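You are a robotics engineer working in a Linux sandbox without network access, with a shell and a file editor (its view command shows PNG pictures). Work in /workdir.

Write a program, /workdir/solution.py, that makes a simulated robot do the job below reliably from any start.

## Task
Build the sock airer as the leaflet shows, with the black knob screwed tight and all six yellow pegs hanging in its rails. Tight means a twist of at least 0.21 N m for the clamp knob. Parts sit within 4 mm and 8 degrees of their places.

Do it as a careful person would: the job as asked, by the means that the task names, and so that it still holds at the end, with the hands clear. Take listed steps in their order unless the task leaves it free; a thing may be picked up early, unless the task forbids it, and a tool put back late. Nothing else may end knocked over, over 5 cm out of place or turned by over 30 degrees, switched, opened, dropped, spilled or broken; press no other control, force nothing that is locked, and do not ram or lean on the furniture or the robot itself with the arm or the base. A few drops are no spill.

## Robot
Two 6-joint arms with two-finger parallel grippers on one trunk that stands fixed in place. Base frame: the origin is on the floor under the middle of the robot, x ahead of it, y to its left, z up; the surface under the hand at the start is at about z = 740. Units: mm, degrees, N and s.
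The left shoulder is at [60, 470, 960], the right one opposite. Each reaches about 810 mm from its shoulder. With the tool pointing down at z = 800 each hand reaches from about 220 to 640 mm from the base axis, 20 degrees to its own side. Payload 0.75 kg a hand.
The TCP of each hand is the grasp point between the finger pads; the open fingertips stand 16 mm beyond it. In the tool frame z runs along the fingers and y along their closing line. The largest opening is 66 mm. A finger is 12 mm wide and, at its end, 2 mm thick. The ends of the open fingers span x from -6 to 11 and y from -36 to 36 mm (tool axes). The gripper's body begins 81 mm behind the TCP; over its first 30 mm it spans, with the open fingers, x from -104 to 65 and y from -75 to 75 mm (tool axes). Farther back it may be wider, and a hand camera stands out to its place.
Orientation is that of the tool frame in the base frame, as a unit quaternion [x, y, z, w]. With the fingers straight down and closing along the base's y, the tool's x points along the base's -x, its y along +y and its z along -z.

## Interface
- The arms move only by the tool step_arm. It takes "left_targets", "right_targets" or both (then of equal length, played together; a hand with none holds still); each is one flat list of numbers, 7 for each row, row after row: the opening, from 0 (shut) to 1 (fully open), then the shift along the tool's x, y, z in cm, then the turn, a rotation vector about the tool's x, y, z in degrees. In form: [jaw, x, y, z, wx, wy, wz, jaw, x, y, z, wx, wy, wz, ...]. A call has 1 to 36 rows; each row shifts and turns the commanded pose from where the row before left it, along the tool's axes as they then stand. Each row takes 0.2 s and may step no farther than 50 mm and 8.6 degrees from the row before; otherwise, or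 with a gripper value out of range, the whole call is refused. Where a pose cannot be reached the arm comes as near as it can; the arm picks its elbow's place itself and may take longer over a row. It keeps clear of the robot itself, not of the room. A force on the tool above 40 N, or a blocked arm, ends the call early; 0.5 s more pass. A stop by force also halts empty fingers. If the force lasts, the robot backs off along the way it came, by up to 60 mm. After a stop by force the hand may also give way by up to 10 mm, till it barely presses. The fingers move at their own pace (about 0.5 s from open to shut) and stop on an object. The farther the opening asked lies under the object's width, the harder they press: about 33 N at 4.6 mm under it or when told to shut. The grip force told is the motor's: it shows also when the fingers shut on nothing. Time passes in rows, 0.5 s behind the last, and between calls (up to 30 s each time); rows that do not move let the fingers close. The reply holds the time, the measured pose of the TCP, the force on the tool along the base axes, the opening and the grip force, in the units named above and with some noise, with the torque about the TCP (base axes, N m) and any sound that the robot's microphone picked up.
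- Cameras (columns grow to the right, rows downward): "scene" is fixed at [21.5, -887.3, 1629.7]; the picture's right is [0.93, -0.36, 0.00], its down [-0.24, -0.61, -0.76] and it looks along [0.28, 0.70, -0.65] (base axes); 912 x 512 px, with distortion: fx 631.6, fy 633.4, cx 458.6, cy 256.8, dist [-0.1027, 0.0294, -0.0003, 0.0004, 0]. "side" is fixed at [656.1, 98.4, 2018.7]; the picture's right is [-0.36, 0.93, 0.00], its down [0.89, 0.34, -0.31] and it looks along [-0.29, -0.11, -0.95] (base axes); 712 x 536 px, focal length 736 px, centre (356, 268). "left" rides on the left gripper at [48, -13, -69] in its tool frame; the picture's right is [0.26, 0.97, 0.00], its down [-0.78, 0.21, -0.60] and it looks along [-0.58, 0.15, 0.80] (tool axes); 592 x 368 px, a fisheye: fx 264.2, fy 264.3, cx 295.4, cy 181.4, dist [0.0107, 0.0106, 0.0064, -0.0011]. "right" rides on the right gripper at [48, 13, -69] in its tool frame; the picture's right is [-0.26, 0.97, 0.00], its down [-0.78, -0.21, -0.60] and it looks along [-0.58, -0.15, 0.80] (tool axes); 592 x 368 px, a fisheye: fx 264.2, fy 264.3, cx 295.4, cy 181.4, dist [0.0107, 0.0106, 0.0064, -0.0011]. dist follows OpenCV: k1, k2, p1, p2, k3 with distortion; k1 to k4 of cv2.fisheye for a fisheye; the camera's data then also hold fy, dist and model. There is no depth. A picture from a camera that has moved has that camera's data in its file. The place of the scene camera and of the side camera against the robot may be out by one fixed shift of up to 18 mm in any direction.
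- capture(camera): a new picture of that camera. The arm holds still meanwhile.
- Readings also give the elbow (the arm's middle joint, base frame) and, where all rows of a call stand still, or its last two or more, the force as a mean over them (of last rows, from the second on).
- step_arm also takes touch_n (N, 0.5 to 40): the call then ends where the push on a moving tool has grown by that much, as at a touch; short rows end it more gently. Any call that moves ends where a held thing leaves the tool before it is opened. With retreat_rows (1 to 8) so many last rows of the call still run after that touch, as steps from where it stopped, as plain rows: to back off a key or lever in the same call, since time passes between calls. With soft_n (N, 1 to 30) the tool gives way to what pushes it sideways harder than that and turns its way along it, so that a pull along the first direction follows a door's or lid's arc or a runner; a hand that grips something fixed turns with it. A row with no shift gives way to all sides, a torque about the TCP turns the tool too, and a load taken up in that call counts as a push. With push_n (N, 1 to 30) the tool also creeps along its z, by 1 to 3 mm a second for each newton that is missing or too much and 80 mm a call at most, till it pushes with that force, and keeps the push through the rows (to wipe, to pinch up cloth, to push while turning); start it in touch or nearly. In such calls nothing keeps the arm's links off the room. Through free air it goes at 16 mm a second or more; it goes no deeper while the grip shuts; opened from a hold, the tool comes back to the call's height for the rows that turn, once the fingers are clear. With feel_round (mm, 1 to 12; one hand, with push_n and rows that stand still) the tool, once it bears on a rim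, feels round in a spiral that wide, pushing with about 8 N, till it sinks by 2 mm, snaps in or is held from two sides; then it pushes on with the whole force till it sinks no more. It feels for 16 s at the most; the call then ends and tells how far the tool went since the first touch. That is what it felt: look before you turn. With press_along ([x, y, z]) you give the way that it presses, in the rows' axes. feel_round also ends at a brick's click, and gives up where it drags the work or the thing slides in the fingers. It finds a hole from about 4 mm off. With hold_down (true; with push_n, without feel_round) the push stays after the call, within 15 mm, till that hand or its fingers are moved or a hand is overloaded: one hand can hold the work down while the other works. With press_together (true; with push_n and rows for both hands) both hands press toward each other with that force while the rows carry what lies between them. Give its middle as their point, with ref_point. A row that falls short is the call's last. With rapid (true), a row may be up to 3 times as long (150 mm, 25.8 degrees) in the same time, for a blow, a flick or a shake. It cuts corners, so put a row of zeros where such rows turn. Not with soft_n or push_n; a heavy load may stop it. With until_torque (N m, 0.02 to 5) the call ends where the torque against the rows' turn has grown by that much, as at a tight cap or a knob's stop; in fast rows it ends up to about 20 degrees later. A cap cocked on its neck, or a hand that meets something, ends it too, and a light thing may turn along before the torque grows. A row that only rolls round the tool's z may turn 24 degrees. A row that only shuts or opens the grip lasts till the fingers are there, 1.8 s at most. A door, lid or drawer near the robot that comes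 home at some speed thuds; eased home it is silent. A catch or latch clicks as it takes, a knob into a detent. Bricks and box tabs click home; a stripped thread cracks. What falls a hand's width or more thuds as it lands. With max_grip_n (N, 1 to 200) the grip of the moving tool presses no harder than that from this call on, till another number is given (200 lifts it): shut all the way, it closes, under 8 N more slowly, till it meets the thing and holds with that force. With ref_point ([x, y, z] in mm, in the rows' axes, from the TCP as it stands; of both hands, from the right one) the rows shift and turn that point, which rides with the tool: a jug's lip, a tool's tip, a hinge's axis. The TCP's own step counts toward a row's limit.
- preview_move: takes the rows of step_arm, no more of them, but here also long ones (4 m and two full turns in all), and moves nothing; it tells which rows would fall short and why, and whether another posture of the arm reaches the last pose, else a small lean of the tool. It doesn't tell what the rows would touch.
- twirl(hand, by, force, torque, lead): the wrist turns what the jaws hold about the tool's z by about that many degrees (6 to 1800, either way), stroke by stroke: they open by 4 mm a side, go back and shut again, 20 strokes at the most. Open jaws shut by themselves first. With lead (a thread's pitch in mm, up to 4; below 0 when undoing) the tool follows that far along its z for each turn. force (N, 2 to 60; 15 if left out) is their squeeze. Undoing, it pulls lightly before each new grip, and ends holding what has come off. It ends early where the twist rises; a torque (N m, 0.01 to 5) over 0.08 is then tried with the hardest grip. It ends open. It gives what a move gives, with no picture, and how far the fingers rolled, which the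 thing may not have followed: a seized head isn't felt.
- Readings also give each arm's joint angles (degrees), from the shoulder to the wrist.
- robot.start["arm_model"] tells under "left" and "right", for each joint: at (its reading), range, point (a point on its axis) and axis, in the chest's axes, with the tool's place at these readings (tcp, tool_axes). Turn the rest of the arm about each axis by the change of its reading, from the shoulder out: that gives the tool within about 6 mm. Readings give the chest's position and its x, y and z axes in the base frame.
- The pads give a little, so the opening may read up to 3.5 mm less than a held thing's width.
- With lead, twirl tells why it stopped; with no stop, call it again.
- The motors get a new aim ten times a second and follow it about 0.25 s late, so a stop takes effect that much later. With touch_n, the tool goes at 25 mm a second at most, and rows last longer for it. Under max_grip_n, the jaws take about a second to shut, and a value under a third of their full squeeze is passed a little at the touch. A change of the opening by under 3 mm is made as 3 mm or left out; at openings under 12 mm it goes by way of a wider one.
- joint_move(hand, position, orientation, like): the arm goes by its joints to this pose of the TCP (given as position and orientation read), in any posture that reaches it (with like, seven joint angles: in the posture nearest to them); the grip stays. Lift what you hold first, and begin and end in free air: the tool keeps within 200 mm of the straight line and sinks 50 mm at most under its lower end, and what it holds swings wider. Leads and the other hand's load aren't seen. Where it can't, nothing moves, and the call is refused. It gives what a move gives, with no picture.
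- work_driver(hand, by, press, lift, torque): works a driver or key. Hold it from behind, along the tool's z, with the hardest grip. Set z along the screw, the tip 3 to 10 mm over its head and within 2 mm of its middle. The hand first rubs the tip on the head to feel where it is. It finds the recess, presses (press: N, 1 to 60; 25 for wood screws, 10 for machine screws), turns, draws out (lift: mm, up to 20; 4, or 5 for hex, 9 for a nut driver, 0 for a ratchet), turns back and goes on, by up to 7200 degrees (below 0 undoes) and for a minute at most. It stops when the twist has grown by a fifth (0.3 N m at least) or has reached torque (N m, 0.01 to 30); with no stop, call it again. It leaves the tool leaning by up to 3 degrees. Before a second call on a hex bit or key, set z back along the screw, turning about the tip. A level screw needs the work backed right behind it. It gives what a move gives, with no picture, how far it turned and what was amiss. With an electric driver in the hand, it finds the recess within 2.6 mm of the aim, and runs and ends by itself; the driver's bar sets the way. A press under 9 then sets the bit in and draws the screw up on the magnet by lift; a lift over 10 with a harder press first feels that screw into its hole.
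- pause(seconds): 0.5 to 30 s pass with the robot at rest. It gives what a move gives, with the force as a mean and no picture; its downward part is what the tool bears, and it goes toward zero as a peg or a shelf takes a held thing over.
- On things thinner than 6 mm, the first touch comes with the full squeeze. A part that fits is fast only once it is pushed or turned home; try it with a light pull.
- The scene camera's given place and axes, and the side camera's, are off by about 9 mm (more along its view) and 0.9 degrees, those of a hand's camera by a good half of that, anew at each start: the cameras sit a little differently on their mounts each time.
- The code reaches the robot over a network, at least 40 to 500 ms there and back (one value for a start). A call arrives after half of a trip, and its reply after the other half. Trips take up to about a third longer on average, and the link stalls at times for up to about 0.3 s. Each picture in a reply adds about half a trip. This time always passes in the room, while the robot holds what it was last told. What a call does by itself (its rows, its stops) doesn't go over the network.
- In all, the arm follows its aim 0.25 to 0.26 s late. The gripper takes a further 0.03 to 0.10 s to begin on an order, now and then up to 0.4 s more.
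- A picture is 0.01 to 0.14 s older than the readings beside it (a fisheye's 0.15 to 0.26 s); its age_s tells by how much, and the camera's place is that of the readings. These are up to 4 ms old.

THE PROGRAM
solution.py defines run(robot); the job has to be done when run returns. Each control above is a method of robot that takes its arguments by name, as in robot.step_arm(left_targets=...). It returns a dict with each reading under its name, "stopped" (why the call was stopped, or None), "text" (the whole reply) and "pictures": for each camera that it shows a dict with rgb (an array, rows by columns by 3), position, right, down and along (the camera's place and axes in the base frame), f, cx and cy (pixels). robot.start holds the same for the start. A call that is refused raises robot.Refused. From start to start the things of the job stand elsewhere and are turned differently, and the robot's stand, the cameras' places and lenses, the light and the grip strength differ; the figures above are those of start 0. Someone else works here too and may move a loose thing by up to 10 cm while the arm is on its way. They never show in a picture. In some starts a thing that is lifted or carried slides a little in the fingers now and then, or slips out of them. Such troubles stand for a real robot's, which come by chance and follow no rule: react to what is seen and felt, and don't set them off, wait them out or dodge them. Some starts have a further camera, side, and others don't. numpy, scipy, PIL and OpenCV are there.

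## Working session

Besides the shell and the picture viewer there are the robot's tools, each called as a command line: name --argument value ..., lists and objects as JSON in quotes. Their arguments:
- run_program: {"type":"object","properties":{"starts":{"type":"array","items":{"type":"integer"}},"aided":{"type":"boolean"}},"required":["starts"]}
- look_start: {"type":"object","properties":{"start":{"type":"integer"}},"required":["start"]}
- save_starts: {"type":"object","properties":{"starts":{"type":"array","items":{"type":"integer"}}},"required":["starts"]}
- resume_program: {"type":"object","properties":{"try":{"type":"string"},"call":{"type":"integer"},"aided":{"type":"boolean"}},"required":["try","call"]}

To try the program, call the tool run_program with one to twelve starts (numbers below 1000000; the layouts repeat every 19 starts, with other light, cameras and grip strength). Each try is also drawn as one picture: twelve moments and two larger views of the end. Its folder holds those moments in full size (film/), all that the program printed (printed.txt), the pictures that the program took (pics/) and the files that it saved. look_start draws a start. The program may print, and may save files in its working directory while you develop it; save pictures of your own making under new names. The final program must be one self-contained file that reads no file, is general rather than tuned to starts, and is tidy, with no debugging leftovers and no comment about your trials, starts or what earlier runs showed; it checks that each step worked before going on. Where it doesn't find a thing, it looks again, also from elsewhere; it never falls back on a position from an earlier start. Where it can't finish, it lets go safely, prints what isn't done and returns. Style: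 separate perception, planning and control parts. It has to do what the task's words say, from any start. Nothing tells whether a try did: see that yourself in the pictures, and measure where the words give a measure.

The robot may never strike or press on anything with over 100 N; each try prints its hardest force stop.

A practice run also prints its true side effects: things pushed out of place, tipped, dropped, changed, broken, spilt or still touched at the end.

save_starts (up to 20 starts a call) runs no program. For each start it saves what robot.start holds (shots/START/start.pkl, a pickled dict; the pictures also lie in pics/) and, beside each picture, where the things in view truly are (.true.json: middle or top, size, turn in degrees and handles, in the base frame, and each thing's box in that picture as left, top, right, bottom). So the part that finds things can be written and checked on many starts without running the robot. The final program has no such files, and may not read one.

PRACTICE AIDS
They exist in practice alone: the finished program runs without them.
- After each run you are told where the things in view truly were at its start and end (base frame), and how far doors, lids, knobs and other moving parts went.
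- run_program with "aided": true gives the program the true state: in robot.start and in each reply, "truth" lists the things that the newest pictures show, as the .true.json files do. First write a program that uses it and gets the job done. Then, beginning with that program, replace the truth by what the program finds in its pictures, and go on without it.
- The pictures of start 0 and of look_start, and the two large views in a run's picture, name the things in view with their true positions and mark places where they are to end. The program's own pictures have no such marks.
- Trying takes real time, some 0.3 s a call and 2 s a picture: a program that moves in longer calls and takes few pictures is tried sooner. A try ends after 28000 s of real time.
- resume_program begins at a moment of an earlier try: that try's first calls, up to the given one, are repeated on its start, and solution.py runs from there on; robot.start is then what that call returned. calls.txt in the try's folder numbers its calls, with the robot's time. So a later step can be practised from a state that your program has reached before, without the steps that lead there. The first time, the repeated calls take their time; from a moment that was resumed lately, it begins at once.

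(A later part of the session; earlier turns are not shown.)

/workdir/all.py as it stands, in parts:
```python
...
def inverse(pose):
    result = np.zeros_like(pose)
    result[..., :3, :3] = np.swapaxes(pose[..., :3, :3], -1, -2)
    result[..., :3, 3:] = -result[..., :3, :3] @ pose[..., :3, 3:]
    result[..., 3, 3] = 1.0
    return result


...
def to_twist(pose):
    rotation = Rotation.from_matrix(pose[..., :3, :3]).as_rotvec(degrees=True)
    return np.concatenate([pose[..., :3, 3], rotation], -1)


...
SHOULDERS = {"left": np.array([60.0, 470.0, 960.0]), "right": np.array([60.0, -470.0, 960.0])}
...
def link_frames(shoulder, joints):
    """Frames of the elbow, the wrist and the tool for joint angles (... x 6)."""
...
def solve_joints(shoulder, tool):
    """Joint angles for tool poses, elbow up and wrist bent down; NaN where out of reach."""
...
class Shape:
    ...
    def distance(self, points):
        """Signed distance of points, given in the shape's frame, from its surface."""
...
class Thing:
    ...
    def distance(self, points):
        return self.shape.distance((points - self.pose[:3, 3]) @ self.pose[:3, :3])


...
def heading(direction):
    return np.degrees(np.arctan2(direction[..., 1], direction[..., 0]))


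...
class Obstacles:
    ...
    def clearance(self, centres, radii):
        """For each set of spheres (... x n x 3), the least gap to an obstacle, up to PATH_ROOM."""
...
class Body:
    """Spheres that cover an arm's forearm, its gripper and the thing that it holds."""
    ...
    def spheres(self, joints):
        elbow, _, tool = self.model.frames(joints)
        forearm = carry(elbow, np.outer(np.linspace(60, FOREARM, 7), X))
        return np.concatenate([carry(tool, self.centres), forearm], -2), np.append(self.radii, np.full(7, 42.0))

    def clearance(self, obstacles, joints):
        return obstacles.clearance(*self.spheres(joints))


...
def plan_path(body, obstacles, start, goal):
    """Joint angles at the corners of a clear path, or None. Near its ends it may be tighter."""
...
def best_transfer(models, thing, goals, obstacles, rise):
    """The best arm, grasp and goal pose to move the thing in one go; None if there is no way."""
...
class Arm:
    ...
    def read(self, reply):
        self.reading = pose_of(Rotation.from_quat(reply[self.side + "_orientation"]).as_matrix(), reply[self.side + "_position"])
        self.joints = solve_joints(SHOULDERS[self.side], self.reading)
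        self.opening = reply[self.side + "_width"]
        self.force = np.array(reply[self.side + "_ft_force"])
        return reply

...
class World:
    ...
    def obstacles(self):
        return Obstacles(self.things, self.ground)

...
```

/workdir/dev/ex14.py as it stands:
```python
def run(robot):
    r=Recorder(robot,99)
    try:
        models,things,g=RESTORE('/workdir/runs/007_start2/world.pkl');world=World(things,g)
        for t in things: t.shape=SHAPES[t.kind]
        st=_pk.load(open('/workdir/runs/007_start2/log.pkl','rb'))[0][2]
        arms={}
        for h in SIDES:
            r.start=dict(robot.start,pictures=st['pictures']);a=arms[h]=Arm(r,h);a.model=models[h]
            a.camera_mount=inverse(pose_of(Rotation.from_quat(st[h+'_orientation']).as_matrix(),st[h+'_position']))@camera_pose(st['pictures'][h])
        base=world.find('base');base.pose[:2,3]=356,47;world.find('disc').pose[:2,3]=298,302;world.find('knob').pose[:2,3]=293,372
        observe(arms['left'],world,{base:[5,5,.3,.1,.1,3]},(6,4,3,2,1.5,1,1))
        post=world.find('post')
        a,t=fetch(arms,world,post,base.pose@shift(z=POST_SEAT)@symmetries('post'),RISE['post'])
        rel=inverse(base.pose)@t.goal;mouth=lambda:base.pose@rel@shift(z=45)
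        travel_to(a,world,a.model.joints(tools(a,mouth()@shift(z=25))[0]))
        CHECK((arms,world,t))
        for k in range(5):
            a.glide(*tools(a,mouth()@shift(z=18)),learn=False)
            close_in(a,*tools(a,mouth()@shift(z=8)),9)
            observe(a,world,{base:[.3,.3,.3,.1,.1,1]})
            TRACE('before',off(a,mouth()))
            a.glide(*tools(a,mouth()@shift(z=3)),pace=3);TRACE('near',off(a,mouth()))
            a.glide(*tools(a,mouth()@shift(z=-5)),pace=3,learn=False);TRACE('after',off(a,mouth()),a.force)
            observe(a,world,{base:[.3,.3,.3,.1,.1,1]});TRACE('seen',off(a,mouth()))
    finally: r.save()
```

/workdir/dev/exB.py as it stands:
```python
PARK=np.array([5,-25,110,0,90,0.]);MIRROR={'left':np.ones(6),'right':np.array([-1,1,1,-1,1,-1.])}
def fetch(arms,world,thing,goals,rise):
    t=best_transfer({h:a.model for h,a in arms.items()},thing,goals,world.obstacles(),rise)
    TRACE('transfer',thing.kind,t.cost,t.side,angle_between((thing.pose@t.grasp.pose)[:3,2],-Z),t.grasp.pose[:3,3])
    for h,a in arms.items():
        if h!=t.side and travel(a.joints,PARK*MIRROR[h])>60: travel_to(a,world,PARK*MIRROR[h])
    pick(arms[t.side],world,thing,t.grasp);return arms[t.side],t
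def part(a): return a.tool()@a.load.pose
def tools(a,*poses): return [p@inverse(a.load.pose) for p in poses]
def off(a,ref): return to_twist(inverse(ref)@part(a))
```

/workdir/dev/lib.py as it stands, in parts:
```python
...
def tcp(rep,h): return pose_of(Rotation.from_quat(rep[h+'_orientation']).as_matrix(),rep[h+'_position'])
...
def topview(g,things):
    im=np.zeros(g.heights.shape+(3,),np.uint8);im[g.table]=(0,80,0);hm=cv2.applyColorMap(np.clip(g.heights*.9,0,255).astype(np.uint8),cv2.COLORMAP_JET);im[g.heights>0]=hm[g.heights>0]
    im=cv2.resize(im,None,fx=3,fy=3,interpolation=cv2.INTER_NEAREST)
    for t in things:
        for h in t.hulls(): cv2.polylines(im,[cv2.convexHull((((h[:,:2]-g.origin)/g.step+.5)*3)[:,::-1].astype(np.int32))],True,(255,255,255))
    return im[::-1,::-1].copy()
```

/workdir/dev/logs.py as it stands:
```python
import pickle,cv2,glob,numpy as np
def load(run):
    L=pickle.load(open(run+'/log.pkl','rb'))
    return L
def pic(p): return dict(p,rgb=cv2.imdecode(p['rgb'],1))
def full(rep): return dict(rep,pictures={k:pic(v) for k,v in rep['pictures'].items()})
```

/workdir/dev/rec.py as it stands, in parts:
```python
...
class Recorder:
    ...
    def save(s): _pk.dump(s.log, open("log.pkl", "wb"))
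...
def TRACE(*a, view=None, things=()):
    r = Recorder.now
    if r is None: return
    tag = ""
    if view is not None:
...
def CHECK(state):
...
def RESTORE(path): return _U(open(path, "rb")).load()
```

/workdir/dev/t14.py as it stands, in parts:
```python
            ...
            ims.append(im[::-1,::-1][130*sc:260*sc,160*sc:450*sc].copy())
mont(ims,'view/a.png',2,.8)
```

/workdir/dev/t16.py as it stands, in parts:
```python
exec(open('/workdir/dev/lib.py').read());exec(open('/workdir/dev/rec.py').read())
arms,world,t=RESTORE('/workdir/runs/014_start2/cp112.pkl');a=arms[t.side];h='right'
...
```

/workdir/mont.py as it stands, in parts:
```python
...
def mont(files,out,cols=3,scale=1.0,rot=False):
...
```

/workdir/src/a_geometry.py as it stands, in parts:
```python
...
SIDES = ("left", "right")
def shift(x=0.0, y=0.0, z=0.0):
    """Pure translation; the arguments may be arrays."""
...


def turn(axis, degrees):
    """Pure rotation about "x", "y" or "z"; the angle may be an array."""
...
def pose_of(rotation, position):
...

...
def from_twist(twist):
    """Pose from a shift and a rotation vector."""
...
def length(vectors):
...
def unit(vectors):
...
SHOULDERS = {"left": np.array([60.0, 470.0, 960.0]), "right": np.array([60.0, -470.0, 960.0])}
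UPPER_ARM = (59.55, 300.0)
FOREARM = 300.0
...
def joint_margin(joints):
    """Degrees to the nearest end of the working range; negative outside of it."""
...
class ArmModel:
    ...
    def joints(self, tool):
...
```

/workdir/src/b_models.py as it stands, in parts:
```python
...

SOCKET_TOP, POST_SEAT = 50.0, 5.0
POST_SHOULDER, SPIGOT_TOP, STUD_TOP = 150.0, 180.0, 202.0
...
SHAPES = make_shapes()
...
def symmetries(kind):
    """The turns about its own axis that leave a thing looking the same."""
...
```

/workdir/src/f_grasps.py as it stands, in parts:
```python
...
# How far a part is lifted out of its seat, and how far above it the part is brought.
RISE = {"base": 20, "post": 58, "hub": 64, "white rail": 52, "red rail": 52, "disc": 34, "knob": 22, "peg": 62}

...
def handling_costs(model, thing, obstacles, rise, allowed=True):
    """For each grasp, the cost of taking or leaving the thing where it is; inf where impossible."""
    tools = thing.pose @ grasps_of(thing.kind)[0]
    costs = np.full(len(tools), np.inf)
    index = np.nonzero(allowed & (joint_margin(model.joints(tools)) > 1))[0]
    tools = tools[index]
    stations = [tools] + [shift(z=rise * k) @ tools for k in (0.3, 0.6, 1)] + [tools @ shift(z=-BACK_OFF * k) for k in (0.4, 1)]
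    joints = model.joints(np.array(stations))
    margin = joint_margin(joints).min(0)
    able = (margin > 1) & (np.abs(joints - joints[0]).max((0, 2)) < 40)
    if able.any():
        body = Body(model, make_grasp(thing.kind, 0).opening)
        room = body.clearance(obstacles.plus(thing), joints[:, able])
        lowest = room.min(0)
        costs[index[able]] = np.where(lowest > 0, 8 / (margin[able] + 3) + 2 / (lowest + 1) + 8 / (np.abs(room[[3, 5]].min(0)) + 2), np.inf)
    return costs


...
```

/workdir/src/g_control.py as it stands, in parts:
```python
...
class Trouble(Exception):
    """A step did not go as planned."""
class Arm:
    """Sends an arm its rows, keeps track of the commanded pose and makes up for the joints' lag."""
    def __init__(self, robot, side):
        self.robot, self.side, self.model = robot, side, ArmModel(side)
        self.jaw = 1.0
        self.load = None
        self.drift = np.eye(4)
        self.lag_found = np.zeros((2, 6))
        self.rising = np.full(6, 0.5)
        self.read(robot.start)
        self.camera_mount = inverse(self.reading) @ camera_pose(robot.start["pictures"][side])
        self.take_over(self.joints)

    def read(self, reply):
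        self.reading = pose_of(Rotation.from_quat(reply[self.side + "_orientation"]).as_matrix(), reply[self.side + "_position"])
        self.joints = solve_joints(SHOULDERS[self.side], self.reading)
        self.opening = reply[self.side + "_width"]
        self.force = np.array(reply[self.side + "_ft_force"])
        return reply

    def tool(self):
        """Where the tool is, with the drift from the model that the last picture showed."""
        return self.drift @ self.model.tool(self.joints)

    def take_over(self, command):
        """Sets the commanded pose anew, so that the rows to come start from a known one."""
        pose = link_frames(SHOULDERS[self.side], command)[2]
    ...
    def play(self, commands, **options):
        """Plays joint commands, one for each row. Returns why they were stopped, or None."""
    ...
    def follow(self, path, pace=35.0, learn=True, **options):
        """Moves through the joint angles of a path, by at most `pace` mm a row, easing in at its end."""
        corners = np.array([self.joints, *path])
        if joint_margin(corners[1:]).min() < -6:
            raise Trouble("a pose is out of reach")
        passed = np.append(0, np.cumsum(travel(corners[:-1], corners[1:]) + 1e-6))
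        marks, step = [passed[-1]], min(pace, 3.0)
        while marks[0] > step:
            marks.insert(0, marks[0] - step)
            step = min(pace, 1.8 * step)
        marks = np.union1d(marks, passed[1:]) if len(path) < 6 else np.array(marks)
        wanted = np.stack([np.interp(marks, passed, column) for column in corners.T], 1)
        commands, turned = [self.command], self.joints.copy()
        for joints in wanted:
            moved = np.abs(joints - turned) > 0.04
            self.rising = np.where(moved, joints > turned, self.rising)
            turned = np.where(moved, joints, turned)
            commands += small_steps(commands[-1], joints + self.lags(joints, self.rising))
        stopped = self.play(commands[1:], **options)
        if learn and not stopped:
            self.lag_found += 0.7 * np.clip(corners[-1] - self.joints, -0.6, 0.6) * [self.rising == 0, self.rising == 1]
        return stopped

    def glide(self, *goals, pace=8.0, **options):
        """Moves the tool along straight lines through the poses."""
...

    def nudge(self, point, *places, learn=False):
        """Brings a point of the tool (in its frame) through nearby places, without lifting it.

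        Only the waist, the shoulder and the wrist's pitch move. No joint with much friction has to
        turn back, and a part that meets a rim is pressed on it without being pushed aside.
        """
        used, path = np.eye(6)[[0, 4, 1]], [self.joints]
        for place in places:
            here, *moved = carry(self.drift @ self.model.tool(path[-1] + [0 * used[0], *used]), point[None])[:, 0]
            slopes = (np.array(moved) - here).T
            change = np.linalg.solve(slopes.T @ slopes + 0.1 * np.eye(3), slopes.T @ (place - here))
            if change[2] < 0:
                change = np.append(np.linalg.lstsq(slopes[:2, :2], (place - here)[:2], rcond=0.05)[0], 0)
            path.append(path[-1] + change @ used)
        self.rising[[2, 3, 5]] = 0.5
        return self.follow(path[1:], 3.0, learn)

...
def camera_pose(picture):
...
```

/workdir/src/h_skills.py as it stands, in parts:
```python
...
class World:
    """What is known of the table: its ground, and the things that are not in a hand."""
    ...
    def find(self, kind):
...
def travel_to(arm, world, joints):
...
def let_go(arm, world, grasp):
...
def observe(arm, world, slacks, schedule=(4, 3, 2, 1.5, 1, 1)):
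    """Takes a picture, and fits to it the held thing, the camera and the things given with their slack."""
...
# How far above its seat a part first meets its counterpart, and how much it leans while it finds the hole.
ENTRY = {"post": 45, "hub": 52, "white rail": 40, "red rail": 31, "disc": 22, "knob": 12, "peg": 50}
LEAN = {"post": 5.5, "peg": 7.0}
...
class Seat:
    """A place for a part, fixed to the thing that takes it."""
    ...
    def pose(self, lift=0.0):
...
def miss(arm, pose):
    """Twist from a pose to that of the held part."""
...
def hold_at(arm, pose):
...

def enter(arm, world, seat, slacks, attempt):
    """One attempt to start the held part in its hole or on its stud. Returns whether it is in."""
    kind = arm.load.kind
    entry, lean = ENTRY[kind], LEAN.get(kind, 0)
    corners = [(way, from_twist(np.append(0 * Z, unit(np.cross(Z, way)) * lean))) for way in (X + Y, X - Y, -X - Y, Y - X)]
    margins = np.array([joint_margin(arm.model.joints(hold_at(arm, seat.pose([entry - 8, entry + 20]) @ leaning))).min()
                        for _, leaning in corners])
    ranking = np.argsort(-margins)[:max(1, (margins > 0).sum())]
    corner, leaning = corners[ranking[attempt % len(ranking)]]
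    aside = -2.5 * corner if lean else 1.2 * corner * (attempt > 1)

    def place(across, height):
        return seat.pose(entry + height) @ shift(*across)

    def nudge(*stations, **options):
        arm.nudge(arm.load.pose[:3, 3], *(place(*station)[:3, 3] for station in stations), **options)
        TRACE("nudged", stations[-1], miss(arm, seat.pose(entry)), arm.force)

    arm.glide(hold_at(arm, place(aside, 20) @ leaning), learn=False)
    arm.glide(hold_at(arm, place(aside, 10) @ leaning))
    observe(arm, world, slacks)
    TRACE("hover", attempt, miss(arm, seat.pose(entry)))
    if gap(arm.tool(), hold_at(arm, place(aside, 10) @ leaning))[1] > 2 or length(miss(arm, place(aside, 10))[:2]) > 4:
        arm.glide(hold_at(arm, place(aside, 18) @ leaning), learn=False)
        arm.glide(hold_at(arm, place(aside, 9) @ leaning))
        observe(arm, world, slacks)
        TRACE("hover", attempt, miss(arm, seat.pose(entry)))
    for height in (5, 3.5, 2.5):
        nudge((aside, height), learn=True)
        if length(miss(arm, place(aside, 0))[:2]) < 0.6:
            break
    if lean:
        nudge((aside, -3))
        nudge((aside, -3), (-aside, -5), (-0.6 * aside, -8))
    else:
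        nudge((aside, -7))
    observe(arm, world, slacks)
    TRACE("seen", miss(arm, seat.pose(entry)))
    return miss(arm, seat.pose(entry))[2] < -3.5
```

```bash
cd /workdir; cut -c1-230 runs/019_start2/trace.txt | sed 's/  */ /g'
```

```text
 115 205.1 like [ 57.84 43.78 36.62 6.7 86.12 -25.12] [-0.03 -3.04 -0.47 -0.14 -0.26 0.08] 
 122 210.8 like 4 0.15 [ 0.22 -0.25 -0.22 0.12 0.11 0.63 0.73] end [-0. -0.46 0.17 -0.23 0.73 -0.04] c-q 0.07 
 129 216.3 like 4 -0.15 [0.78 0.84 0.61 0.31 0.23 0.56 0.11] end [ 0.03 -0.7 -0.15 -0.34 0.11 -0.01] c-q -0.36 
 135 221.2 like 1 0.12 [-0.64 -0.52 -0.48 -0.54 -0.63 -0.66] end [ 0.03 -0.66 0.21 -0.29 -0.54 -0.07] c-q -1.66 
 142 226.8 like 0 0.10 [0.03 0.04 0.13 0.27 0.26 0.32 0.47] end [ 0.47 -0.6 -0.09 -0.29 -0.12 0.08] c-q 0.21 
 149 232.3 like 0 -0.10 [0.45 0.45 0.45 0.43 0.3 0.24 0.12] end [ 0.12 -0.77 0.12 -0.31 -0.36 0.04] c-q -0.14 
 152 237.0 plain [ 57.93 43.31 37.36 6.49 86.02 -25.06] [-0.11 -2.58 -0.8 0.07 -0.15 0.02] 
 159 242.6 plain 4 0.15 [0.09 0.13 0.24 0.24 0.96 1.04 1.09] end [-0.06 0.1 -0.71 0.04 1.09 -0.05] c-q -0.19 
 166 248.2 plain 4 -0.15 [1.04 1.19 1.09 0.95 0.73 0.72 0.25] end [-0.05 -0.18 -0.77 -0.09 0.25 0.1 ] c-q -0.39 
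 172 253.0 plain 1 0.12 [-0.12 -0.22 -0.05 -0.01 -0.03 -0.13] end [-0.09 -0.13 -0.4 0. -0.3 0.01] c-q -1.72 
 179 258.6 plain 0 0.10 [-0.04 -0.07 0.04 0.07 0.2 0.28 0.46] end [ 0.46 -0.25 -0.85 -0.04 0.35 0.05] c-q 0.13 
 186 264.1 plain 0 -0.10 [0.46 0.46 0.45 0.33 0.23 0.19 0.09] end [ 0.09 -0.19 -0.36 0.03 -0.18 -0.12] c-q -0.21 
 189 269.6 rows [ 58.3 43.42 37.01 6.38 85.65 -24.94] [-0.05 -2.68 -1.28 0.18 0.22 -0.11] 
 196 276.7 rows 4 0.15 [ 0.26 -0.34 0.47 0.58 0.9 0.87 1.13] end [ 0.02 -0.27 -0.24 -0.05 1.13 0.02] c-q 0.14 
 203 283.7 rows 4 -0.15 [1.01 1.46 1.2 0.98 1.09 1.08 0.32] end [ 0.04 -0.54 -1.2 -0.06 0.32 -0. ] c-q -0.10 
 209 289.7 rows 1 0.12 [-0.63 -0.54 -0.56 -0.43 -0.38 -0.57] end [ 0.03 -0.57 -0.41 -0.09 -0.09 0.08] c-q -1.39 
 216 296.7 rows 0 0.10 [0.02 0.1 0.14 0.26 0.32 0.37 0.51] end [ 0.51 -0.79 -0.05 -0.01 -0.28 -0.19] c-q 0.15 
 223 303.8 rows 0 -0.10 [0.47 0.47 0.47 0.41 0.24 0.18 0.13] end [ 0.13 -0.52 -0.7 0.04 0.13 -0.2 ] c-q -0.17 
```

```bash
cd /workdir; cat > dev/t17.py <<'EOF'
exec(open('/workdir/dev/lib.py').read())
h='right';L=[l for l in load('runs/019_start2')[1:] if l[0]!='note']
print(L[5][2]['text']);print({k:v for k,v in L[5][2].items() if k.startswith('right')})
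Q=np.array([r[h+'_joint angles'] for _,_,r in L])[:,[0,1,3,4,5,6]];P=np.array([solve_joints(SHOULDERS[h],tcp(r,h)) for _,_,r in L])
for a in (2,39,76):
    print('---');
    for j in (0,1,2,4): print(j,(Q[a:a+35,j]-Q[a,j]).round(1).tolist())
print((Q-P).mean(0),(Q-P).std(0))
QL=np.array([r['left_joint angles'] for _,_,r in L]);print(QL.std(0),np.array([r['left_position'] for _,_,r in L]).std(0))
e=to_twist(inverse(link_frames(SHOULDERS[h],Q)[2])@np.array([tcp(r,h) for _,_,r in L]));print(e.mean(0),e.std(0))
EOF
python dev/t17.py | sed 's/  */ /g;s/, / /g'
```

```text
time: 207.5
left_position: [300.1 491.2 1082.8]
left_orientation: [-0.042 0.998 0.001 0.039]
left_ft_force: [3.4 0.7 0.7]
left_torque: [0.01 -0.03 0.01]
left_width: 65.9
left_grip_force: 0.1
left_joint angles: [-5.1 -25.1 0.0 110.3 0.1 90.4 -0.4]
left_elbow: [-13.1 463.0 1256.9]
right_position: [356.4 44.1 995.4]
right_orientation: [-0.659 0.741 0.089 0.1]
right_ft_force: [9.5 15.7 1.7]
right_torque: [0.01 0.07 0.06]
right_width: 17.2
right_grip_force: 25.0
right_joint angles: [57.9 43.5 0.0 36.7 6.5 86.0 -25.2]
right_elbow: [192.9 -259.0 1137.1]
chest position: [0.0 0.1 960.1]
chest axes: [[1.0 0.0 0.0] [0.0 1.0 0.0] [0.0 0.0 1.0]]
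{'right_position': [356.4 44.1 995.4] 'right_orientation': [-0.659 0.741 0.089 0.1] 'right_ft_force': [9.5 15.7 1.7] 'right_torque': [0.01 0.07 0.06] 'right_width': 17.2 'right_grip_force': 25.0 'right_joint angles': [57.9 43.5 0.0 36.7 6.5 86.0 -25.2] 'right_elbow': [192.9 -259.0 1137.1]}
---
0 [0.0 0.0 0.0 0.0 0.0 0.0 -0.1 -0.1 0.0 0.0 0.0 0.0 0.0 0.0 0.0 0.0 0.0 0.0 0.0 0.0 0.0 0.0 0.0 0.1 0.2 0.2 0.3 0.4 0.4 0.4 0.4 0.4 0.3 0.2 0.0]
1 [0.0 0.0 -0.3 -0.3 -0.3 -0.4 -0.4 -0.4 -0.4 -0.5 -0.5 -0.5 -0.5 -0.5 -0.5 -0.6 -0.6 -0.6 -0.6 -0.6 -0.6 -0.6 -0.6 -0.6 -0.6 -0.7 -0.7 -0.7 -0.7 -0.7 -0.7 -0.7 -0.7 -0.7 -0.7]
2 [0.0 0.0 0.1 0.2 0.2 0.2 0.2 0.2 0.1 -0.3 0.0 0.0 0.0 -0.3 -0.3 -0.4 -0.4 -0.4 0.0 0.0 0.2 0.2 0.2 0.2 0.2 0.2 0.2 0.1 0.1 0.1 0.1 0.1 0.1 0.1 0.0]
4 [0.0 0.0 -0.3 -0.3 -0.1 -0.1 0.6 0.7 0.7 0.9 0.3 0.2 0.2 0.2 0.2 0.2 -0.1 -0.1 -0.4 -0.3 -0.6 -0.6 -0.6 -0.6 -0.6 -0.5 -0.5 -0.3 -0.4 -0.4 -0.4 -0.4 -0.4 -0.4 -0.3]
---
0 [0.0 0.0 0.0 0.0 0.0 0.0 0.0 0.0 0.0 0.0 0.0 0.0 0.0 0.0 0.0 0.0 0.0 0.0 0.0 0.0 0.0 0.0 0.0 0.1 0.1 0.2 0.3 0.5 0.5 0.5 0.5 0.4 0.3 0.2 0.1]
1 [0.0 -0.1 -0.1 -0.1 -0.1 -0.2 -0.2 -0.2 -0.2 -0.2 -0.2 -0.3 -0.3 -0.3 -0.3 -0.3 -0.3 -0.4 -0.4 -0.4 -0.4 -0.4 -0.4 -0.4 -0.4 -0.4 -0.4 -0.4 -0.4 -0.4 -0.4 -0.4 -0.4 -0.4 -0.4]
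2 [0.0 0.0 0.0 0.0 0.0 0.0 -0.2 -0.2 -0.1 -0.2 -0.3 -0.3 -0.4 -0.5 -0.5 -0.5 -0.3 -0.3 -0.2 -0.2 0.1 0.6 0.4 0.3 -0.4 -0.5 -0.6 -0.6 -0.6 -0.6 -0.6 -0.7 -0.7 -0.2 0.0]
4 [0.0 0.0 0.0 0.0 0.0 0.7 0.8 0.7 0.7 0.7 0.6 0.6 0.5 0.5 0.1 -0.1 -0.4 -0.4 -0.4 -0.4 -0.7 -0.9 -0.5 -0.5 0.1 0.1 0.1 0.1 0.1 0.1 0.1 0.2 0.2 -0.5 -0.5]
---
0 [0.0 0.0 0.0 0.0 0.0 0.0 0.0 0.0 0.0 0.0 0.0 0.0 0.0 0.0 0.0 0.0 0.0 0.0 0.0 0.0 0.0 0.0 0.1 0.1 0.3 0.3 0.4 0.5 0.5 0.5 0.5 0.4 0.3 0.2 0.1]
1 [0.0 0.0 -0.3 -0.3 -0.4 -0.4 -0.4 -0.4 -0.5 -0.5 -0.5 -0.5 -0.5 -0.5 -0.6 -0.6 -0.6 -0.6 -0.6 -0.6 -0.6 -0.7 -0.7 -0.7 -0.7 -0.7 -0.7 -0.7 -0.7 -0.7 -0.7 -0.7 -0.7 -0.7 -0.7]
2 [0.0 0.0 0.2 -0.2 -0.2 -0.5 -0.5 0.1 0.1 -0.9 -0.9 -0.9 -0.9 -1.3 -1.2 -0.9 -0.9 -0.9 -0.2 -0.3 -0.2 -0.2 -0.2 -0.2 -0.2 -0.2 -0.2 -0.2 -0.2 -0.2 -0.3 -0.3 -0.3 -0.3 -0.3]
4 [0.0 0.0 -0.2 0.4 0.4 0.9 0.8 0.9 0.9 1.3 1.0 1.0 1.0 0.9 0.3 0.1 0.2 0.2 -0.3 0.0 -0.2 -0.2 -0.2 -0.2 -0.2 -0.1 -0.1 -0.1 -0.1 -0.1 -0.1 -0.1 -0.1 -0.1 -0.1]
[ 0.01 0.01 -0.04 -0.03 0.05 -0.04] [0.03 0.08 0.17 0.06 0.13 0.06]
[0.03 0.14 0. 0. 0.04 0.02 0.04] [0.37 0.17 0.56]
[-0.05 -0.05 0.06 -0.01 -0.04 0.05] [0.2 0.29 0.33 0.06 0.07 0.06]
```

```bash
cd /workdir
python - <<'EOF'
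p='/workdir/src/b_models.py';s=open(p).read()
s=s.replace('SOCKET_TOP, POST_SEAT = 50.0, 5.0','SOCKET_TOP, POST_SEAT = 50.0, 16.0');open(p,'w').write(s)

p='/workdir/src/g_control.py';s=open(p).read()
old=s[s.index('    def read(self, reply):'):s.index('    def tool(self):')]
new='''    def read(self, reply):
        """Takes the readings from a reply; the tool's pose refines the rounded joint angles."""
        self.reading = pose_of(Rotation.from_quat(reply[self.side + "_orientation"]).as_matrix(), reply[self.side + "_position"])
        angles = np.delete(reply[self.side + "_joint angles"], 2) * (MIRROR if self.side == "left" else 1)
        here, *moved = link_frames(SHOULDERS[self.side], angles + np.eye(7, 6, -1) * 0.03)[2]
        misfit, *slopes = to_twist(inverse(here) @ np.array([self.reading, *moved])) / np.repeat([0.15, 0.08], 3)
        slopes = np.array(slopes)
        self.joints = angles + 0.03 * np.linalg.solve(slopes @ slopes.T + np.eye(6), slopes @ misfit)
        self.opening = reply[self.side + "_width"]
        self.force = np.array(reply[self.side + "_ft_force"])
        return reply

'''
s=s.replace(old,new)
s=s.replace('''    def nudge(self''','''    def approach(self, start, goal):
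        """Comes to the goal by way of `start`, with every joint taking a run-up from one side.

        The same approach falls short in the same way, so a second one is more exact than the first.
        """
        first, last = self.model.joints(inverse(self.drift) @ np.array([start, goal]))
        run_up = np.where(first - last > -0.2, 1, -1) * np.maximum(np.abs(first - last), 0.6)
        return self.follow([last + run_up, last], 8.0)

    def nudge(self''')
s=s.replace("0.7 * np.clip(corners[-1] - self.joints, -0.6, 0.6)","0.8 * np.clip(corners[-1] - self.joints, -0.8, 0.8)")
s=s.replace("def nudge(self, point, *places, learn=False):","def nudge(self, point, *places):").replace("return self.follow(path[1:], 3.0, learn)","return self.follow(path[1:], 3.0, learn=False)")
open(p,'w').write(s)

p='/workdir/src/a_geometry.py';s=open(p).read()
s=s.replace('''UPPER_ARM = (59.55''','''MIRROR = np.array([-1, 1, 1, -1, 1, -1])
UPPER_ARM = (59.55''');open(p,'w').write(s)

p='/workdir/src/f_grasps.py';s=open(p).read()
s=s.replace('"post": 58, "hub": 64','"post": 48, "hub": 64')
s=s.replace('''        costs[index[able]] = np.where(lowest > 0, 8 / (margin[able] + 3) +''','''        stretch = (np.maximum(75 - joints[:, able, 2].min(0), 0) / 14) ** 2
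        costs[index[able]] = np.where(lowest > 0, stretch + 8 / (margin[able] + 3) +''')
open(p,'w').write(s)

p='/workdir/src/h_skills.py';s=open(p).read()
s=s.replace('ENTRY = {"post": 45,','ENTRY = {"post": 34,')
s=s[:s.index('def enter(arm')]
s+='''def enter(arm, world, seat, slacks, attempt):
    """One attempt to start the held part in its hole or on its stud. Returns whether it is in."""
    kind = arm.load.kind
    entry, lean = ENTRY[kind], LEAN.get(kind, 0)
    outward = unit(seat.pose()[:3, 3] - SHOULDERS[arm.side]) @ seat.pose()[:3, :3]
    corners = [(way, from_twist(np.append(0 * Z, unit(np.cross(Z, way)) * lean))) for way in (X + Y, X - Y, -X - Y, Y - X)]
    margins = np.array([joint_margin(arm.model.joints(hold_at(arm, seat.pose([entry - 8, entry + 20]) @ leaning))).min()
                        for _, leaning in corners])
    ranking = np.argsort(-np.minimum(margins, 10) - [4 * way @ outward for way, _ in corners])[:np.clip((margins > 0).sum(), 1, 2)]
    corner, leaning = corners[ranking[attempt % len(ranking)]]
    aside = -4.5 * corner if lean else 0 * corner

    def place(across, height):
        return seat.pose(entry + height) @ shift(*across)

    for look in (True, True, False, False):
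        arm.approach(*(hold_at(arm, place(aside, height) @ leaning) for height in (18, 6)))
        TRACE("approached", miss(arm, place(aside, 6) @ leaning))
        if look:
            observe(arm, world, slacks)
            TRACE("hover", attempt, miss(arm, place(aside, 6) @ leaning))
        if length(miss(arm, place(aside, 6))[:2]) < (2 if lean else 0.9):
            break
    arm.glide(shift(z=-miss(arm, seat.pose(entry - (2 if lean else 6)))[2]) @ arm.tool(), pace=4, learn=False)
    TRACE("touched", aside, miss(arm, seat.pose(entry)), arm.force)
    if lean:
        stations = ((2, -4.5, -3), (2, 4, -5), (4, 2, -7), (1, 1, -8))
        arm.nudge(arm.load.pose[:3, 3], *(place(corner * [x, y, 0], height)[:3, 3] for x, y, height in stations))
        TRACE("slid", miss(arm, seat.pose(entry)), arm.force)
    observe(arm, world, slacks)
    TRACE("seen", miss(arm, seat.pose(entry)))
    return miss(arm, seat.pose(entry))[2] < -3
'''
open(p,'w').write(s)
EOF
sed -i "s/^PARK=.*/PARK=np.array([5,-25,110,0,90,0.]);MIR={'left':np.ones(6),'right':MIRROR}/; s/PARK\*MIRROR\[h\]/PARK*MIR[h]/g" dev/exB.py
cat > dev/ex19.py <<'EOF'
def slacks_of(built): return {p:[.3,.3,.3,.1,.1,1] if p.kind=='base' else [.4,.4,.5,.5,.5,1.5] for p in built}
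def insert(a,world,seat,built,t,reps=1):
    kind=a.load.kind;e=ENTRY[kind];slack=slacks_of(built)
    for b in (32,20,10,0) if kind not in LEAN else (0,):
        T=hold_at(a,seat.pose(e+18));T=shift(*T[:3,0]*[-b,-b,0])@T
        if joint_margin(a.model.joints(T))>1: break
    TRACE('offset',b,a.model.joints(T));travel_to(a,world,a.model.joints(T));observe(a,world,slack)
    for rep in range(reps):
        for k in range(4):
            if enter(a,world,seat,slack,k+(rep if kind in LEAN else 0)): break
            a.glide(shift(z=14)@a.tool(),learn=False)
        else: raise Trouble('not in')
        TRACE('RESULT',kind,k)
        if rep<reps-1: a.glide(shift(z=20)@a.tool(),learn=False)
    a.glide(hold_at(a,seat.pose(e-10)),hold_at(a,seat.pose(-3)),pace=4,learn=False);TRACE('down',miss(a,seat.pose()),a.force)
    if kind=='post': a.play([a.command]*10,push_n=28,press_along=(-a.tool()[2,:3]).tolist());TRACE('pushed',miss(a,seat.pose()),a.force)
    observe(a,world,slack);TRACE('down seen',miss(a,seat.pose()),a.force)
    p=let_go(a,world,t.grasp);p.pose=seat.pose();built.append(p);slack[p]=[.4,.4,4,1,1,3]
    observe(a,world,slack);return p
def tower(arms,world,built,kinds,reps):
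    post=built[1]
    for kind,z in (('hub',150),('white rail',162),('red rail',162),('disc',180)):
        if kind not in kinds: continue
        thing=world.find(kind)
        goals=post.pose@shift(z=z)@turn('z',[0,90,180,270] if kind!='disc' else np.arange(0,360,45))
        if kind=='red rail': goals=built[-1].pose@turn('z',[90,270])
        a,t=fetch(arms,world,thing,goals,RISE[kind])
        insert(a,world,Seat(post,t.goal),built,t,reps)
        CHECK((arms,world,built))
EOF
cat > dev/ex20.py <<'EOF'
def run(robot):
    r=Recorder(robot,99)
    try:
        models,things,g=RESTORE('/workdir/runs/007_start2/world.pkl');world=World(things,g)
        for t in things: t.shape=SHAPES[t.kind]
        st=_pk.load(open('/workdir/runs/007_start2/log.pkl','rb'))[0][2]
        arms={}
        for h in SIDES:
            r.start=dict(robot.start,pictures=st['pictures']);a=arms[h]=Arm(r,h);a.model=models[h]
            a.camera_mount=inverse(pose_of(Rotation.from_quat(st[h+'_orientation']).as_matrix(),st[h+'_position']))@camera_pose(st['pictures'][h])
        base=world.find('base');base.pose[:2,3]=356,47;world.find('disc').pose[:2,3]=298,302;world.find('knob').pose[:2,3]=293,372
        observe(arms['left'],world,{base:[5,5,.3,.1,.1,3]},(6,4,3,2,1.5,1,1))
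        a,t=fetch(arms,world,world.find('post'),base.pose@shift(z=POST_SEAT)@symmetries('post'),RISE['post'])
        built=[base];insert(a,world,Seat(base,t.goal),built,t,4)
        CHECK((arms,world,built))
        tower(arms,world,built,('hub','white rail','red rail','disc'),2)
    finally: r.save()
EOF
cat src/*.py dev/rec.py dev/exB.py dev/ex19.py dev/ex20.py > solution.py
```

```text
(no output)
```

resume_program --try "014_start2" --call 99

```text
start 2: the program crashed; ended at 382 s after 117 calls; force stops 0; side effects: none; picture: runs/020_start2/film.png
truly, at the start (base frame, mm): airer base middle [467.0, 68.0, 765.0], turned 174.0 degrees; airer post middle [465.0, -212.0, 847.0], turned -110.0 degrees; square hub middle [454.0, -61.0, 746.0], turned 78.0 degrees; white rail middle [453.0, 297.0, 749.0], turned 35.0 degrees; red rail middle [440.0, 180.0, 749.0], turned 1.0 degrees; sock peg middle [525.0, -128.0, 773.0], turned 135.0 degrees; sock peg middle [284.0, -161.0, 773.0], turned -93.0 degrees; sock peg middle [379.0, -248.0, 773.0], turned -54.0 degrees; sock peg middle [287.0, -102.0, 773.0], turned 61.0 degrees; sock peg middle [495.0, -342.0, 773.0], turned 6.0 degrees; sock peg middle [552.0, -44.0, 773.0], turned 7.0 degrees; round clamp disc middle [329.0, 118.0, 745.0], turned 78.0 degrees; clamp knob middle [343.0, 0.0, 751.0], turned -156.0 degrees; peg block middle [355.0, -145.0, 758.0], turned -90.0 degrees; roller cover middle [410.0, -365.0, 793.0], turned 90.0 degrees; post block middle [465.0, -212.0, 760.0], turned -110.0 degrees
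truly, at the end (base frame, mm): airer base middle [354.0, 44.0, 765.0], turned 174.0 degrees; airer post middle [354.0, 43.0, 857.0], turned -6.0 degrees; square hub middle [354.0, 43.0, 912.0], turned 174.0 degrees; white rail middle [354.0, 43.0, 927.0], turned 85.0 degrees; red rail middle [440.0, 180.0, 749.0], turned 1.0 degrees; sock peg middle [525.0, -128.0, 773.0], turned 135.0 degrees; sock peg middle [284.0, -161.0, 773.0], turned -93.0 degrees; sock peg middle [379.0, -248.0, 773.0], turned -54.0 degrees; sock peg middle [287.0, -102.0, 773.0], turned 61.0 degrees; sock peg middle [495.0, -342.0, 773.0], turned 6.0 degrees; sock peg middle [552.0, -44.0, 773.0], turned 7.0 degrees; round clamp disc middle [298.0, 297.0, 745.0], turned -27.0 degrees; clamp knob middle [293.0, 367.0, 751.0], turned 13.0 degrees; spool middle [380.0, -460.0, 781.0], turned 90.0 degrees; peg block middle [355.0, -145.0, 758.0], turned -90.0 degrees; roller cover middle [410.0, -365.0, 793.0], turned 90.0 degrees
Traceback (most recent call last):
  File "solution.py", line 1570, in run
    tower(arms,world,built,('hub','white rail','red rail','disc'),2)
    ~~~~~^^^^^^^^^^^^^^^^^^^^^^^^^^^^^^^^^^^^^^^^^^^^^^^^^^^^^^^^^^^
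  File "solution.py", line 1552, in tower
    a,t=fetch(arms,world,thing,goals,RISE[kind])
        ~~~~~^^^^^^^^^^^^^^^^^^^^^^^^^^^^^^^^^^^
  File "solution.py", line 1522, in fetch
    pick(arms[t.side],world,thing,t.grasp);return arms[t.side],t
    ~~~~^^^^^^^^^^^^^^^^^^^^^^^^^^^^^^^^^^
  File "solution.py", line 1335, in pick
    travel_to(arm, world, arm.model.joints(thing.pose @ grasp.pose @ shift(z=-BACK_OFF)))
    ~~~~~~~~~^^^^^^^^^^^^^^^^^^^^^^^^^^^^^^^^^^^^^^^^^^^^^^^^^^^^^^^^^^^^^^^^^^^^^^^^^^^^
  File "solution.py", line 1317, in travel_to
    raise Trouble("no clear path")
<run_path>.Trouble: no clear path
```

```bash
cd /workdir; grep -vE " load | observe |close_in" runs/020_start2/trace.txt | cut -c1-200 | sed 's/  */ /g'
```

```text
 102 171.6 transfer post 4.40 right 30.00 [ 0. 2.21 146.43] 
 106 185.0 pick look post 0.70 [ 1.59 -3.37 0.32 -0. -0.04 1.63] [v002]
 109 189.6 gripped 17.20 [ 0.82 -0.15 0.59 0.08 0.04 0.15] [-4.4 -2.8 1.5] 
 110 192.6 lifted None 17.20 [-0.6 -0.1 -6.8] 
 110 192.6 offset 0 [ 55.37 31.53 70.01 17.91 53.55 -35.29] 
 113 201.9 approached [-1.16 -0.78 0.28 -0.14 0.4 0.12] 
 114 201.9 hover 0 [-1.12 -2.76 0.91 -0.78 0.45 0.07] 
 115 204.1 approached [-0.2 0.56 1.63 0.02 0.14 0.11] 
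 116 204.1 hover 0 [-0.21 2.25 0.79 0.43 0.04 -0.09] 
 117 206.1 approached [-0.47 -0.26 0.19 -0.13 -0.13 0.06] 
 118 207.3 touched [4.5 4.5 0. ] [ 3.41 0.98 0.69 3.17 -4.06 -0.13] [5.5 6.8 9. ] 
 119 210.1 slid [ 0.1 -1.36 -7.37 3.14 -3.86 -0.89] [-1.4 -1.4 0.4] 
 120 210.1 seen [ 1.11 0.6 -7.14 4.21 -4.22 -0.56] 
 120 210.1 RESULT post 0 
 122 215.7 approached [ 1.75 -0.14 -1. 0.07 -0.06 0.09] 
 123 215.7 hover 1 [ 2.07 -3.7 -0.88 -1.65 -0.09 0.1 ] 
 124 218.4 approached [-0.36 0.98 -0.23 0.09 0.16 -0.22] 
 125 218.4 hover 1 [-0.85 -0.58 0.1 -0.47 0.29 -0.04] 
 126 219.8 touched [-4.5 4.5 -0. ] [-6.36 0.77 1.14 2.9 4.28 -0.04] [1.2 4.1 6.6] 
 127 222.4 slid [-1.56 -3.82 0.01 2.72 4.43 0.76] [-8.2 -8.9 4.5] 
 128 222.4 seen [-2.54 4.18 0.59 6.18 4.81 0.89] 
 130 227.1 approached [-0.29 -0.52 0.4 -0.05 0. 0.06] 
 131 227.1 hover 2 [ 0.08 1.56 0.57 0.74 -0.12 -0.05] 
 132 228.4 touched [4.5 4.5 0. ] [ 3.47 4.29 1.15 4.3 -4.01 -0.25] [3.3 3.7 7.4] 
 133 231.0 slid [-1.27 -5.69 -0.29 2.85 -3.55 -1.28] [ -7.2 -10.2 4.6] 
 134 231.0 seen [ 0.86 2.18 0.93 6.24 -4.42 -1.33] 
 136 236.9 approached [-0.24 -0.53 -0.05 0.01 -0.15 0.01] 
 137 236.9 hover 3 [-0.11 -0.33 0.07 0.13 -0.14 0.11] 
 138 238.3 touched [-4.5 4.5 -0. ] [-5.28 2.49 1.17 3.68 3.79 -0.15] [2.4 3.2 7.1] 
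 139 240.9 slid [ 1.54 -2.76 -5.58 3.63 3.57 0.17] [-0.4 -1.3 3.5] 
 140 240.9 seen [-0.62 -1.85 -5.17 4.21 4.46 0.64] 
 140 240.9 RESULT post 2 
 142 246.0 approached [-0.34 0.65 -0.89 0.07 -0.09 0.09] 
 143 246.0 hover 2 [-0.82 -1.61 -1.14 -1.15 -0.02 -0.23] 
 144 247.3 touched [4.5 4.5 0. ] [ 2.93 0.78 1.15 2.08 -3.93 -0.62] [2.9 2.8 6.4] 
 145 249.9 slid [-1.46 -3.92 -4.86 1.5 -3.45 -1.38] [0.7 0. 2.3] 
 146 249.9 seen [ 0.02 -0.83 -4.71 2.81 -4.09 -1.26] 
 146 249.9 RESULT post 0 
 148 254.9 approached [ 0.75 -0.79 0.44 -0.19 -0.08 -0.25] 
 149 254.9 hover 3 [ 0.83 -4.57 0.86 -1.47 0.01 0.12] 
 150 257.1 approached [ 0.34 -0.08 -0.09 0.08 -0.23 0.17] 
 151 257.1 hover 3 [ 0.22 -2.28 -0.18 -0.91 -0.11 0.25] 
 152 259.3 approached [-1.03 0.07 0.46 -0.14 0.23 0.1 ] 
 153 260.5 touched [-4.5 4.5 -0. ] [-6.35 3.79 1.17 3.48 4.21 -0.25] [1.9 3.9 6.9] 
 154 263.1 slid [ 0.89 -2.7 -6.87 3.5 4.45 0.41] [-6.5 -8.4 0.3] 
 155 263.1 seen [-0.72 -2.52 -6.57 3.66 5.05 0.29] 
 155 263.1 RESULT post 0 
 156 268.5 down [-0.53 -3.18 4.3 -0.7 0.29 -0.36] [2. 2.6 7.5] 
 158 272.0 pushed [ -4.46 -17.86 -1.47 -3.96 1.02 -1.08] [-2.6 -4.9 0.8] 
 159 272.0 down seen [ -4.78 -14.89 -2.8 -2.93 0.65 -1.58] [-2.6 -4.9 0.8] 
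 162 276.4 checkpoint 162 
 162 276.4 transfer hub 7.15 right 22.50 [ 0. 0.7 20.73] 
 165 284.9 pick look hub 0.73 [ 0.61 -1.95 0.04 -0. 0.01 -0.57] [v038]
 168 290.2 gripped 53.00 [-0.28 -0.62 0.66 0.29 0.32 0.16] [ -7.7 -10.2 2.8] 
 169 292.2 lifted None 53.00 [-2. -2.4 -5.3] 
 169 292.2 offset 32 [ 58.33 47.27 31.41 10.03 82.1 -25.22] 
 172 303.7 approached [-0.1 1.16 -0.95 0.25 -0.47 -0.5 ] 
 173 303.7 hover 0 [-0.31 0.94 -0.94 -0.12 -0.75 -0.13] 
 174 306.2 approached [ 0.87 -0. 0.55 0.04 -0.06 -0.04] 
 175 306.2 hover 0 [ 1.01 0.07 0.55 -0.09 -0.15 0.15] 
 176 308.6 approached [-0.46 -0.24 -0.56 -0.18 -0.08 -0.18] 
 177 310.4 touched [-0. -0. -0.] [-0.93 -0.08 -5.64 -0.12 -0.03 -0.37] [10.1 17.2 2.3] 
 178 310.4 seen [-1.16 0.52 -5.34 0.38 -0.17 -0.51] 
 178 310.4 RESULT hub 0 
 180 314.7 approached [-0.57 0.65 -0.36 0.17 0.03 0.24] 
 181 314.7 hover 0 [ 0.18 1.19 -0.39 0.71 -0.11 0.32] 
 182 316.9 approached [-0.06 0.27 1.02 0.09 -0.03 -0.2 ] 
 183 316.9 hover 0 [ 0.16 0.01 0.91 0.24 -0.17 -0.17] 
 184 319.1 touched [-0. -0. -0.] [ 0.13 1.02 -5.85 0.35 -0.09 -0.25] [10. 16.6 3.2] 
 185 319.1 seen [-0.53 1.87 -5.41 0.69 -0.18 0.12] 
 185 319.1 RESULT hub 0 
 186 323.6 down [-2.64 -0.81 4.71 -0.92 0.58 -0.3 ] [1.2 3.8 7.8] 
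 187 323.6 down seen [-4.12 -5.19 4.77 0.49 0.23 -1. ] [1.2 3.8 7.8] 
 190 328.0 checkpoint 190 
 190 328.0 transfer white rail 2.87 left 7.50 [-37.67 0. 20.4 ] 
 195 345.1 pick look white rail 0.80 [ 0.36 0.95 0.65 0.01 0.09 -0.22] [v056]
 198 349.4 gripped 24.20 [ 0.22 -0.29 -0.49 -0.02 -0.03 -0.22] [ 4. -0.8 7.3] 
 199 351.8 lifted None 24.20 [ 0.1 -0.6 -7. ] 
 199 351.8 offset 32 [-51.5 26.7 65.21 -9.2 81.86 42.19] 
 203 366.3 approached [-1.56 -0.28 -1.6 0.22 0.24 0.24] 
 204 366.3 hover 0 [ 0.07 -0.46 -1.18 0.15 -0.17 0.26] 
 205 368.3 touched [0. 0. 0.] [ 0.73 -0.28 -5.05 0.11 -0.18 0.02] [ 1.2 -2. 2.6] 
 206 368.3 seen [ 0.66 -0.17 -5.14 0.2 -0.18 0.01] 
 206 368.3 RESULT white rail 0 
 208 372.1 approached [ 0.01 0.9 1.23 -0.19 -0.09 0.14] 
 209 372.1 hover 0 [-0.02 0.88 1.2 -0.25 -0.09 0.12] 
 210 374.2 touched [0. 0. 0.] [-0.05 -0.3 -5.47 -0.44 0.06 -0.43] [ 0.7 -0.8 2.8] 
 211 374.2 seen [-0.39 -0.45 -5.57 -0.49 0.13 -0.42] 
 211 374.2 RESULT white rail 0 
 212 378.2 down [ 2.86 -0.9 0.71 0.32 -0.46 -0.65] [ 4.5 -4.6 11.7] 
 213 378.2 down seen [ 2.89 -1.08 0.84 0.44 -1.06 -0.72] [ 4.5 -4.6 11.7] 
 216 382.2 checkpoint 216 
 216 382.2 transfer red rail 3.56 left 0.00 [31.8 0. 20. ] 
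```

```bash
cd /workdir; cat > dev/t15.py <<'EOF'
exec(open('/workdir/dev/lib.py').read());exec(open('/workdir/dev/rec.py').read());exec(open('/workdir/dev/exB.py').read())
arms,world,built=RESTORE('/workdir/runs/020_start2/cp216.pkl');a=arms['left'];thing=world.find('red rail')
t=best_transfer({'left':a.model},thing,built[-1].pose@turn('z',[90,270]),world.obstacles(),52)
q=a.model.joints(thing.pose@t.grasp.pose@shift(z=-45));b=Body(a.model,a.opening);O=world.obstacles()
print(a.joints,q,b.clearance(O,np.array([a.joints,q])))
for p in built: print(p.kind,p.pose[:3,3],p.pose[:3,2],heading(p.pose[:3,0]))
for qq in (a.joints,q):
    c,r=b.spheres(qq);print([(th.kind,round((th.distance(c)-r).min(),1)) for th in world.things if (th.distance(c)-r).min()<30],(world.ground.distance(c)-r).min())
t0=time.time();print(plan_path(b,O,a.joints,q),time.time()-t0)
mont([topview(world.ground,world.things)],'view/a.png',1,1.3)
EOF
python dev/t15.py; grep -E "observe" runs/020_start2/trace.txt | tail -13 | cut -c1-330 | sed 's/  */ /g'
```

```text
[-48.58  21.11  77.38  -9.2   75.58  45.99] [-33.53  40.43  78.89  -4.01  60.5  -35.51] [16.  9.]
base [356.29  47.15 739.81] [-0.  0.  1.] 86.17123471205561
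post [356.07  47.15 756.16] [-0.  0.  1.] 175.90833847083857
hub [355.62  48.26 906.74] [-0.   -0.01  1.  ] 174.34938976245004
white rail [355.64  48.5  919.81] [-0.  0.  1.] -94.8557698342998
[('white rail', np.float64(22.7))] 177.0
[('red rail', np.float64(29.7)), ('white rail', np.float64(24.0))] 9.0
None 0.35171985626220703
 178 310.4 observe [-0.95 -0.28 -0.51 0.01 -0.13 0. ] | base 0.74 [-0.02 0.02 -0.02 -0. 0. 0.02] | post 0.74 [-0.02 0.01 -0.01 0.03 0.05 -0.08] [v046]
 181 314.7 observe [-0.76 0.2 -0.1 -0.02 -0.11 0. ] | base 0.78 [-0.03 -0. -0.01 -0. 0. 0.02] | post 0.72 [-0.01 0. 0.02 -0. -0.02 0.14] [v048]
 183 316.9 observe [-0.77 0.43 0.02 -0.05 -0.1 0. ] | base 0.77 [-0.02 0.01 -0.01 -0. 0. 0. ] | post 0.74 [-0.04 0.03 0.03 -0.06 0.02 0.04] [v050]
 185 319.1 observe [-0.49 -0.18 -0.38 -0. -0.07 0. ] | base 0.79 [-0.02 -0.01 -0.02 -0. -0. 0.05] | post 0.77 [ 0.03 -0.02 -0.01 0.05 0.01 -0.21] [v052]
 187 323.6 observe [-1.92 -0.28 0.46 -0.03 -0.07 0.03] | base 0.10 [-0.01 0.02 -0.01 -0. 0. -0. ] | post 0.40 [ 0.01 0.17 0.03 -0.79 0.34 0.43] [v054]
 190 328.0 observe [-0.05 0.64 -0.14 0.07 0.18 -0.11] | base 0.75 [ 0.02 -0.04 0.02 -0.01 -0. 0.08] | post 0.60 [ 0.21 -0.08 -0.11 -0.01 -0.19 -0.97] | hub 0.76 [-0.2 0.11 0.39 -1.15 -0.17 -2.94] [v055]
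 202 362.6 observe [ 0.59 -0.82 0.13 0.15 0.09 -0. ] | base 0.51 [-0.03 -0.05 -0. 0. 0. -0. ] | post 0.00 [0. 0. 0. 0. 0. 0.] | hub 0.77 [ 0.04 0. 0.01 0. 0.01 -0. ] [v058]
 204 366.3 observe [-0.75 -0.99 -0.37 0.13 -0.11 0.02] | base 0.78 [ 0.02 -0.03 -0.02 -0. -0. -0. ] | post 0.00 [0. 0. 0. 0. 0. 0.] | hub 0.00 [0. 0. 0. 0. 0. 0.] [v060]
 206 368.3 observe [-0.73 -0.94 -0.32 0.12 -0.1 0.02] | base 0.80 [ 0.02 -0.03 -0.01 -0. -0. -0. ] | post 0.00 [0. 0. 0. 0. 0. 0.] | hub 0.00 [0. 0. 0. 0. 0. 0.] [v062]
 209 372.1 observe [-0.62 -0.93 -0.3 0.12 -0.09 0.02] | base 0.77 [ 0.02 -0.03 -0.01 -0. -0. -0. ] | post 0.00 [0. 0. 0. 0. 0. 0.] | hub 0.00 [0. 0. 0. 0. 0. 0.] [v064]
 211 374.2 observe [-0.37 -1.08 -0.22 0.14 -0.05 0.02] | base 0.80 [ 0.01 -0.04 -0.01 -0. -0. -0. ] | post 0.00 [0. 0. 0. 0. 0. 0.] | hub 0.00 [0. 0. 0. 0. 0. 0.] [v066]
 213 378.2 observe [-0.33 -1.35 0.2 0.11 -0.03 0.04] | base 0.79 [ 0.02 -0.02 -0.01 -0. 0. 0. ] | post 0.00 [0. 0. 0. 0. 0. 0.] | hub 0.57 [-0.05 0. 0.04 0.01 0. 0.16] [v068]
 216 382.2 observe [ 0.91 -0.71 0.09 0.11 -0.08 0.01] | base 0.65 [ 0.06 -0.01 -0.07 -0.01 -0. 0.09] | post 0.66 [-0.01 0.05 0.06 -0.23 0.03 -0.1 ] | hub 0.78 [-0.03 0.05 0.1 0.05 -0.03 0.15] | white rail 0.73 [ 0.09 -0. 1.73 0.05 0.46 -0.87] [v069]
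```

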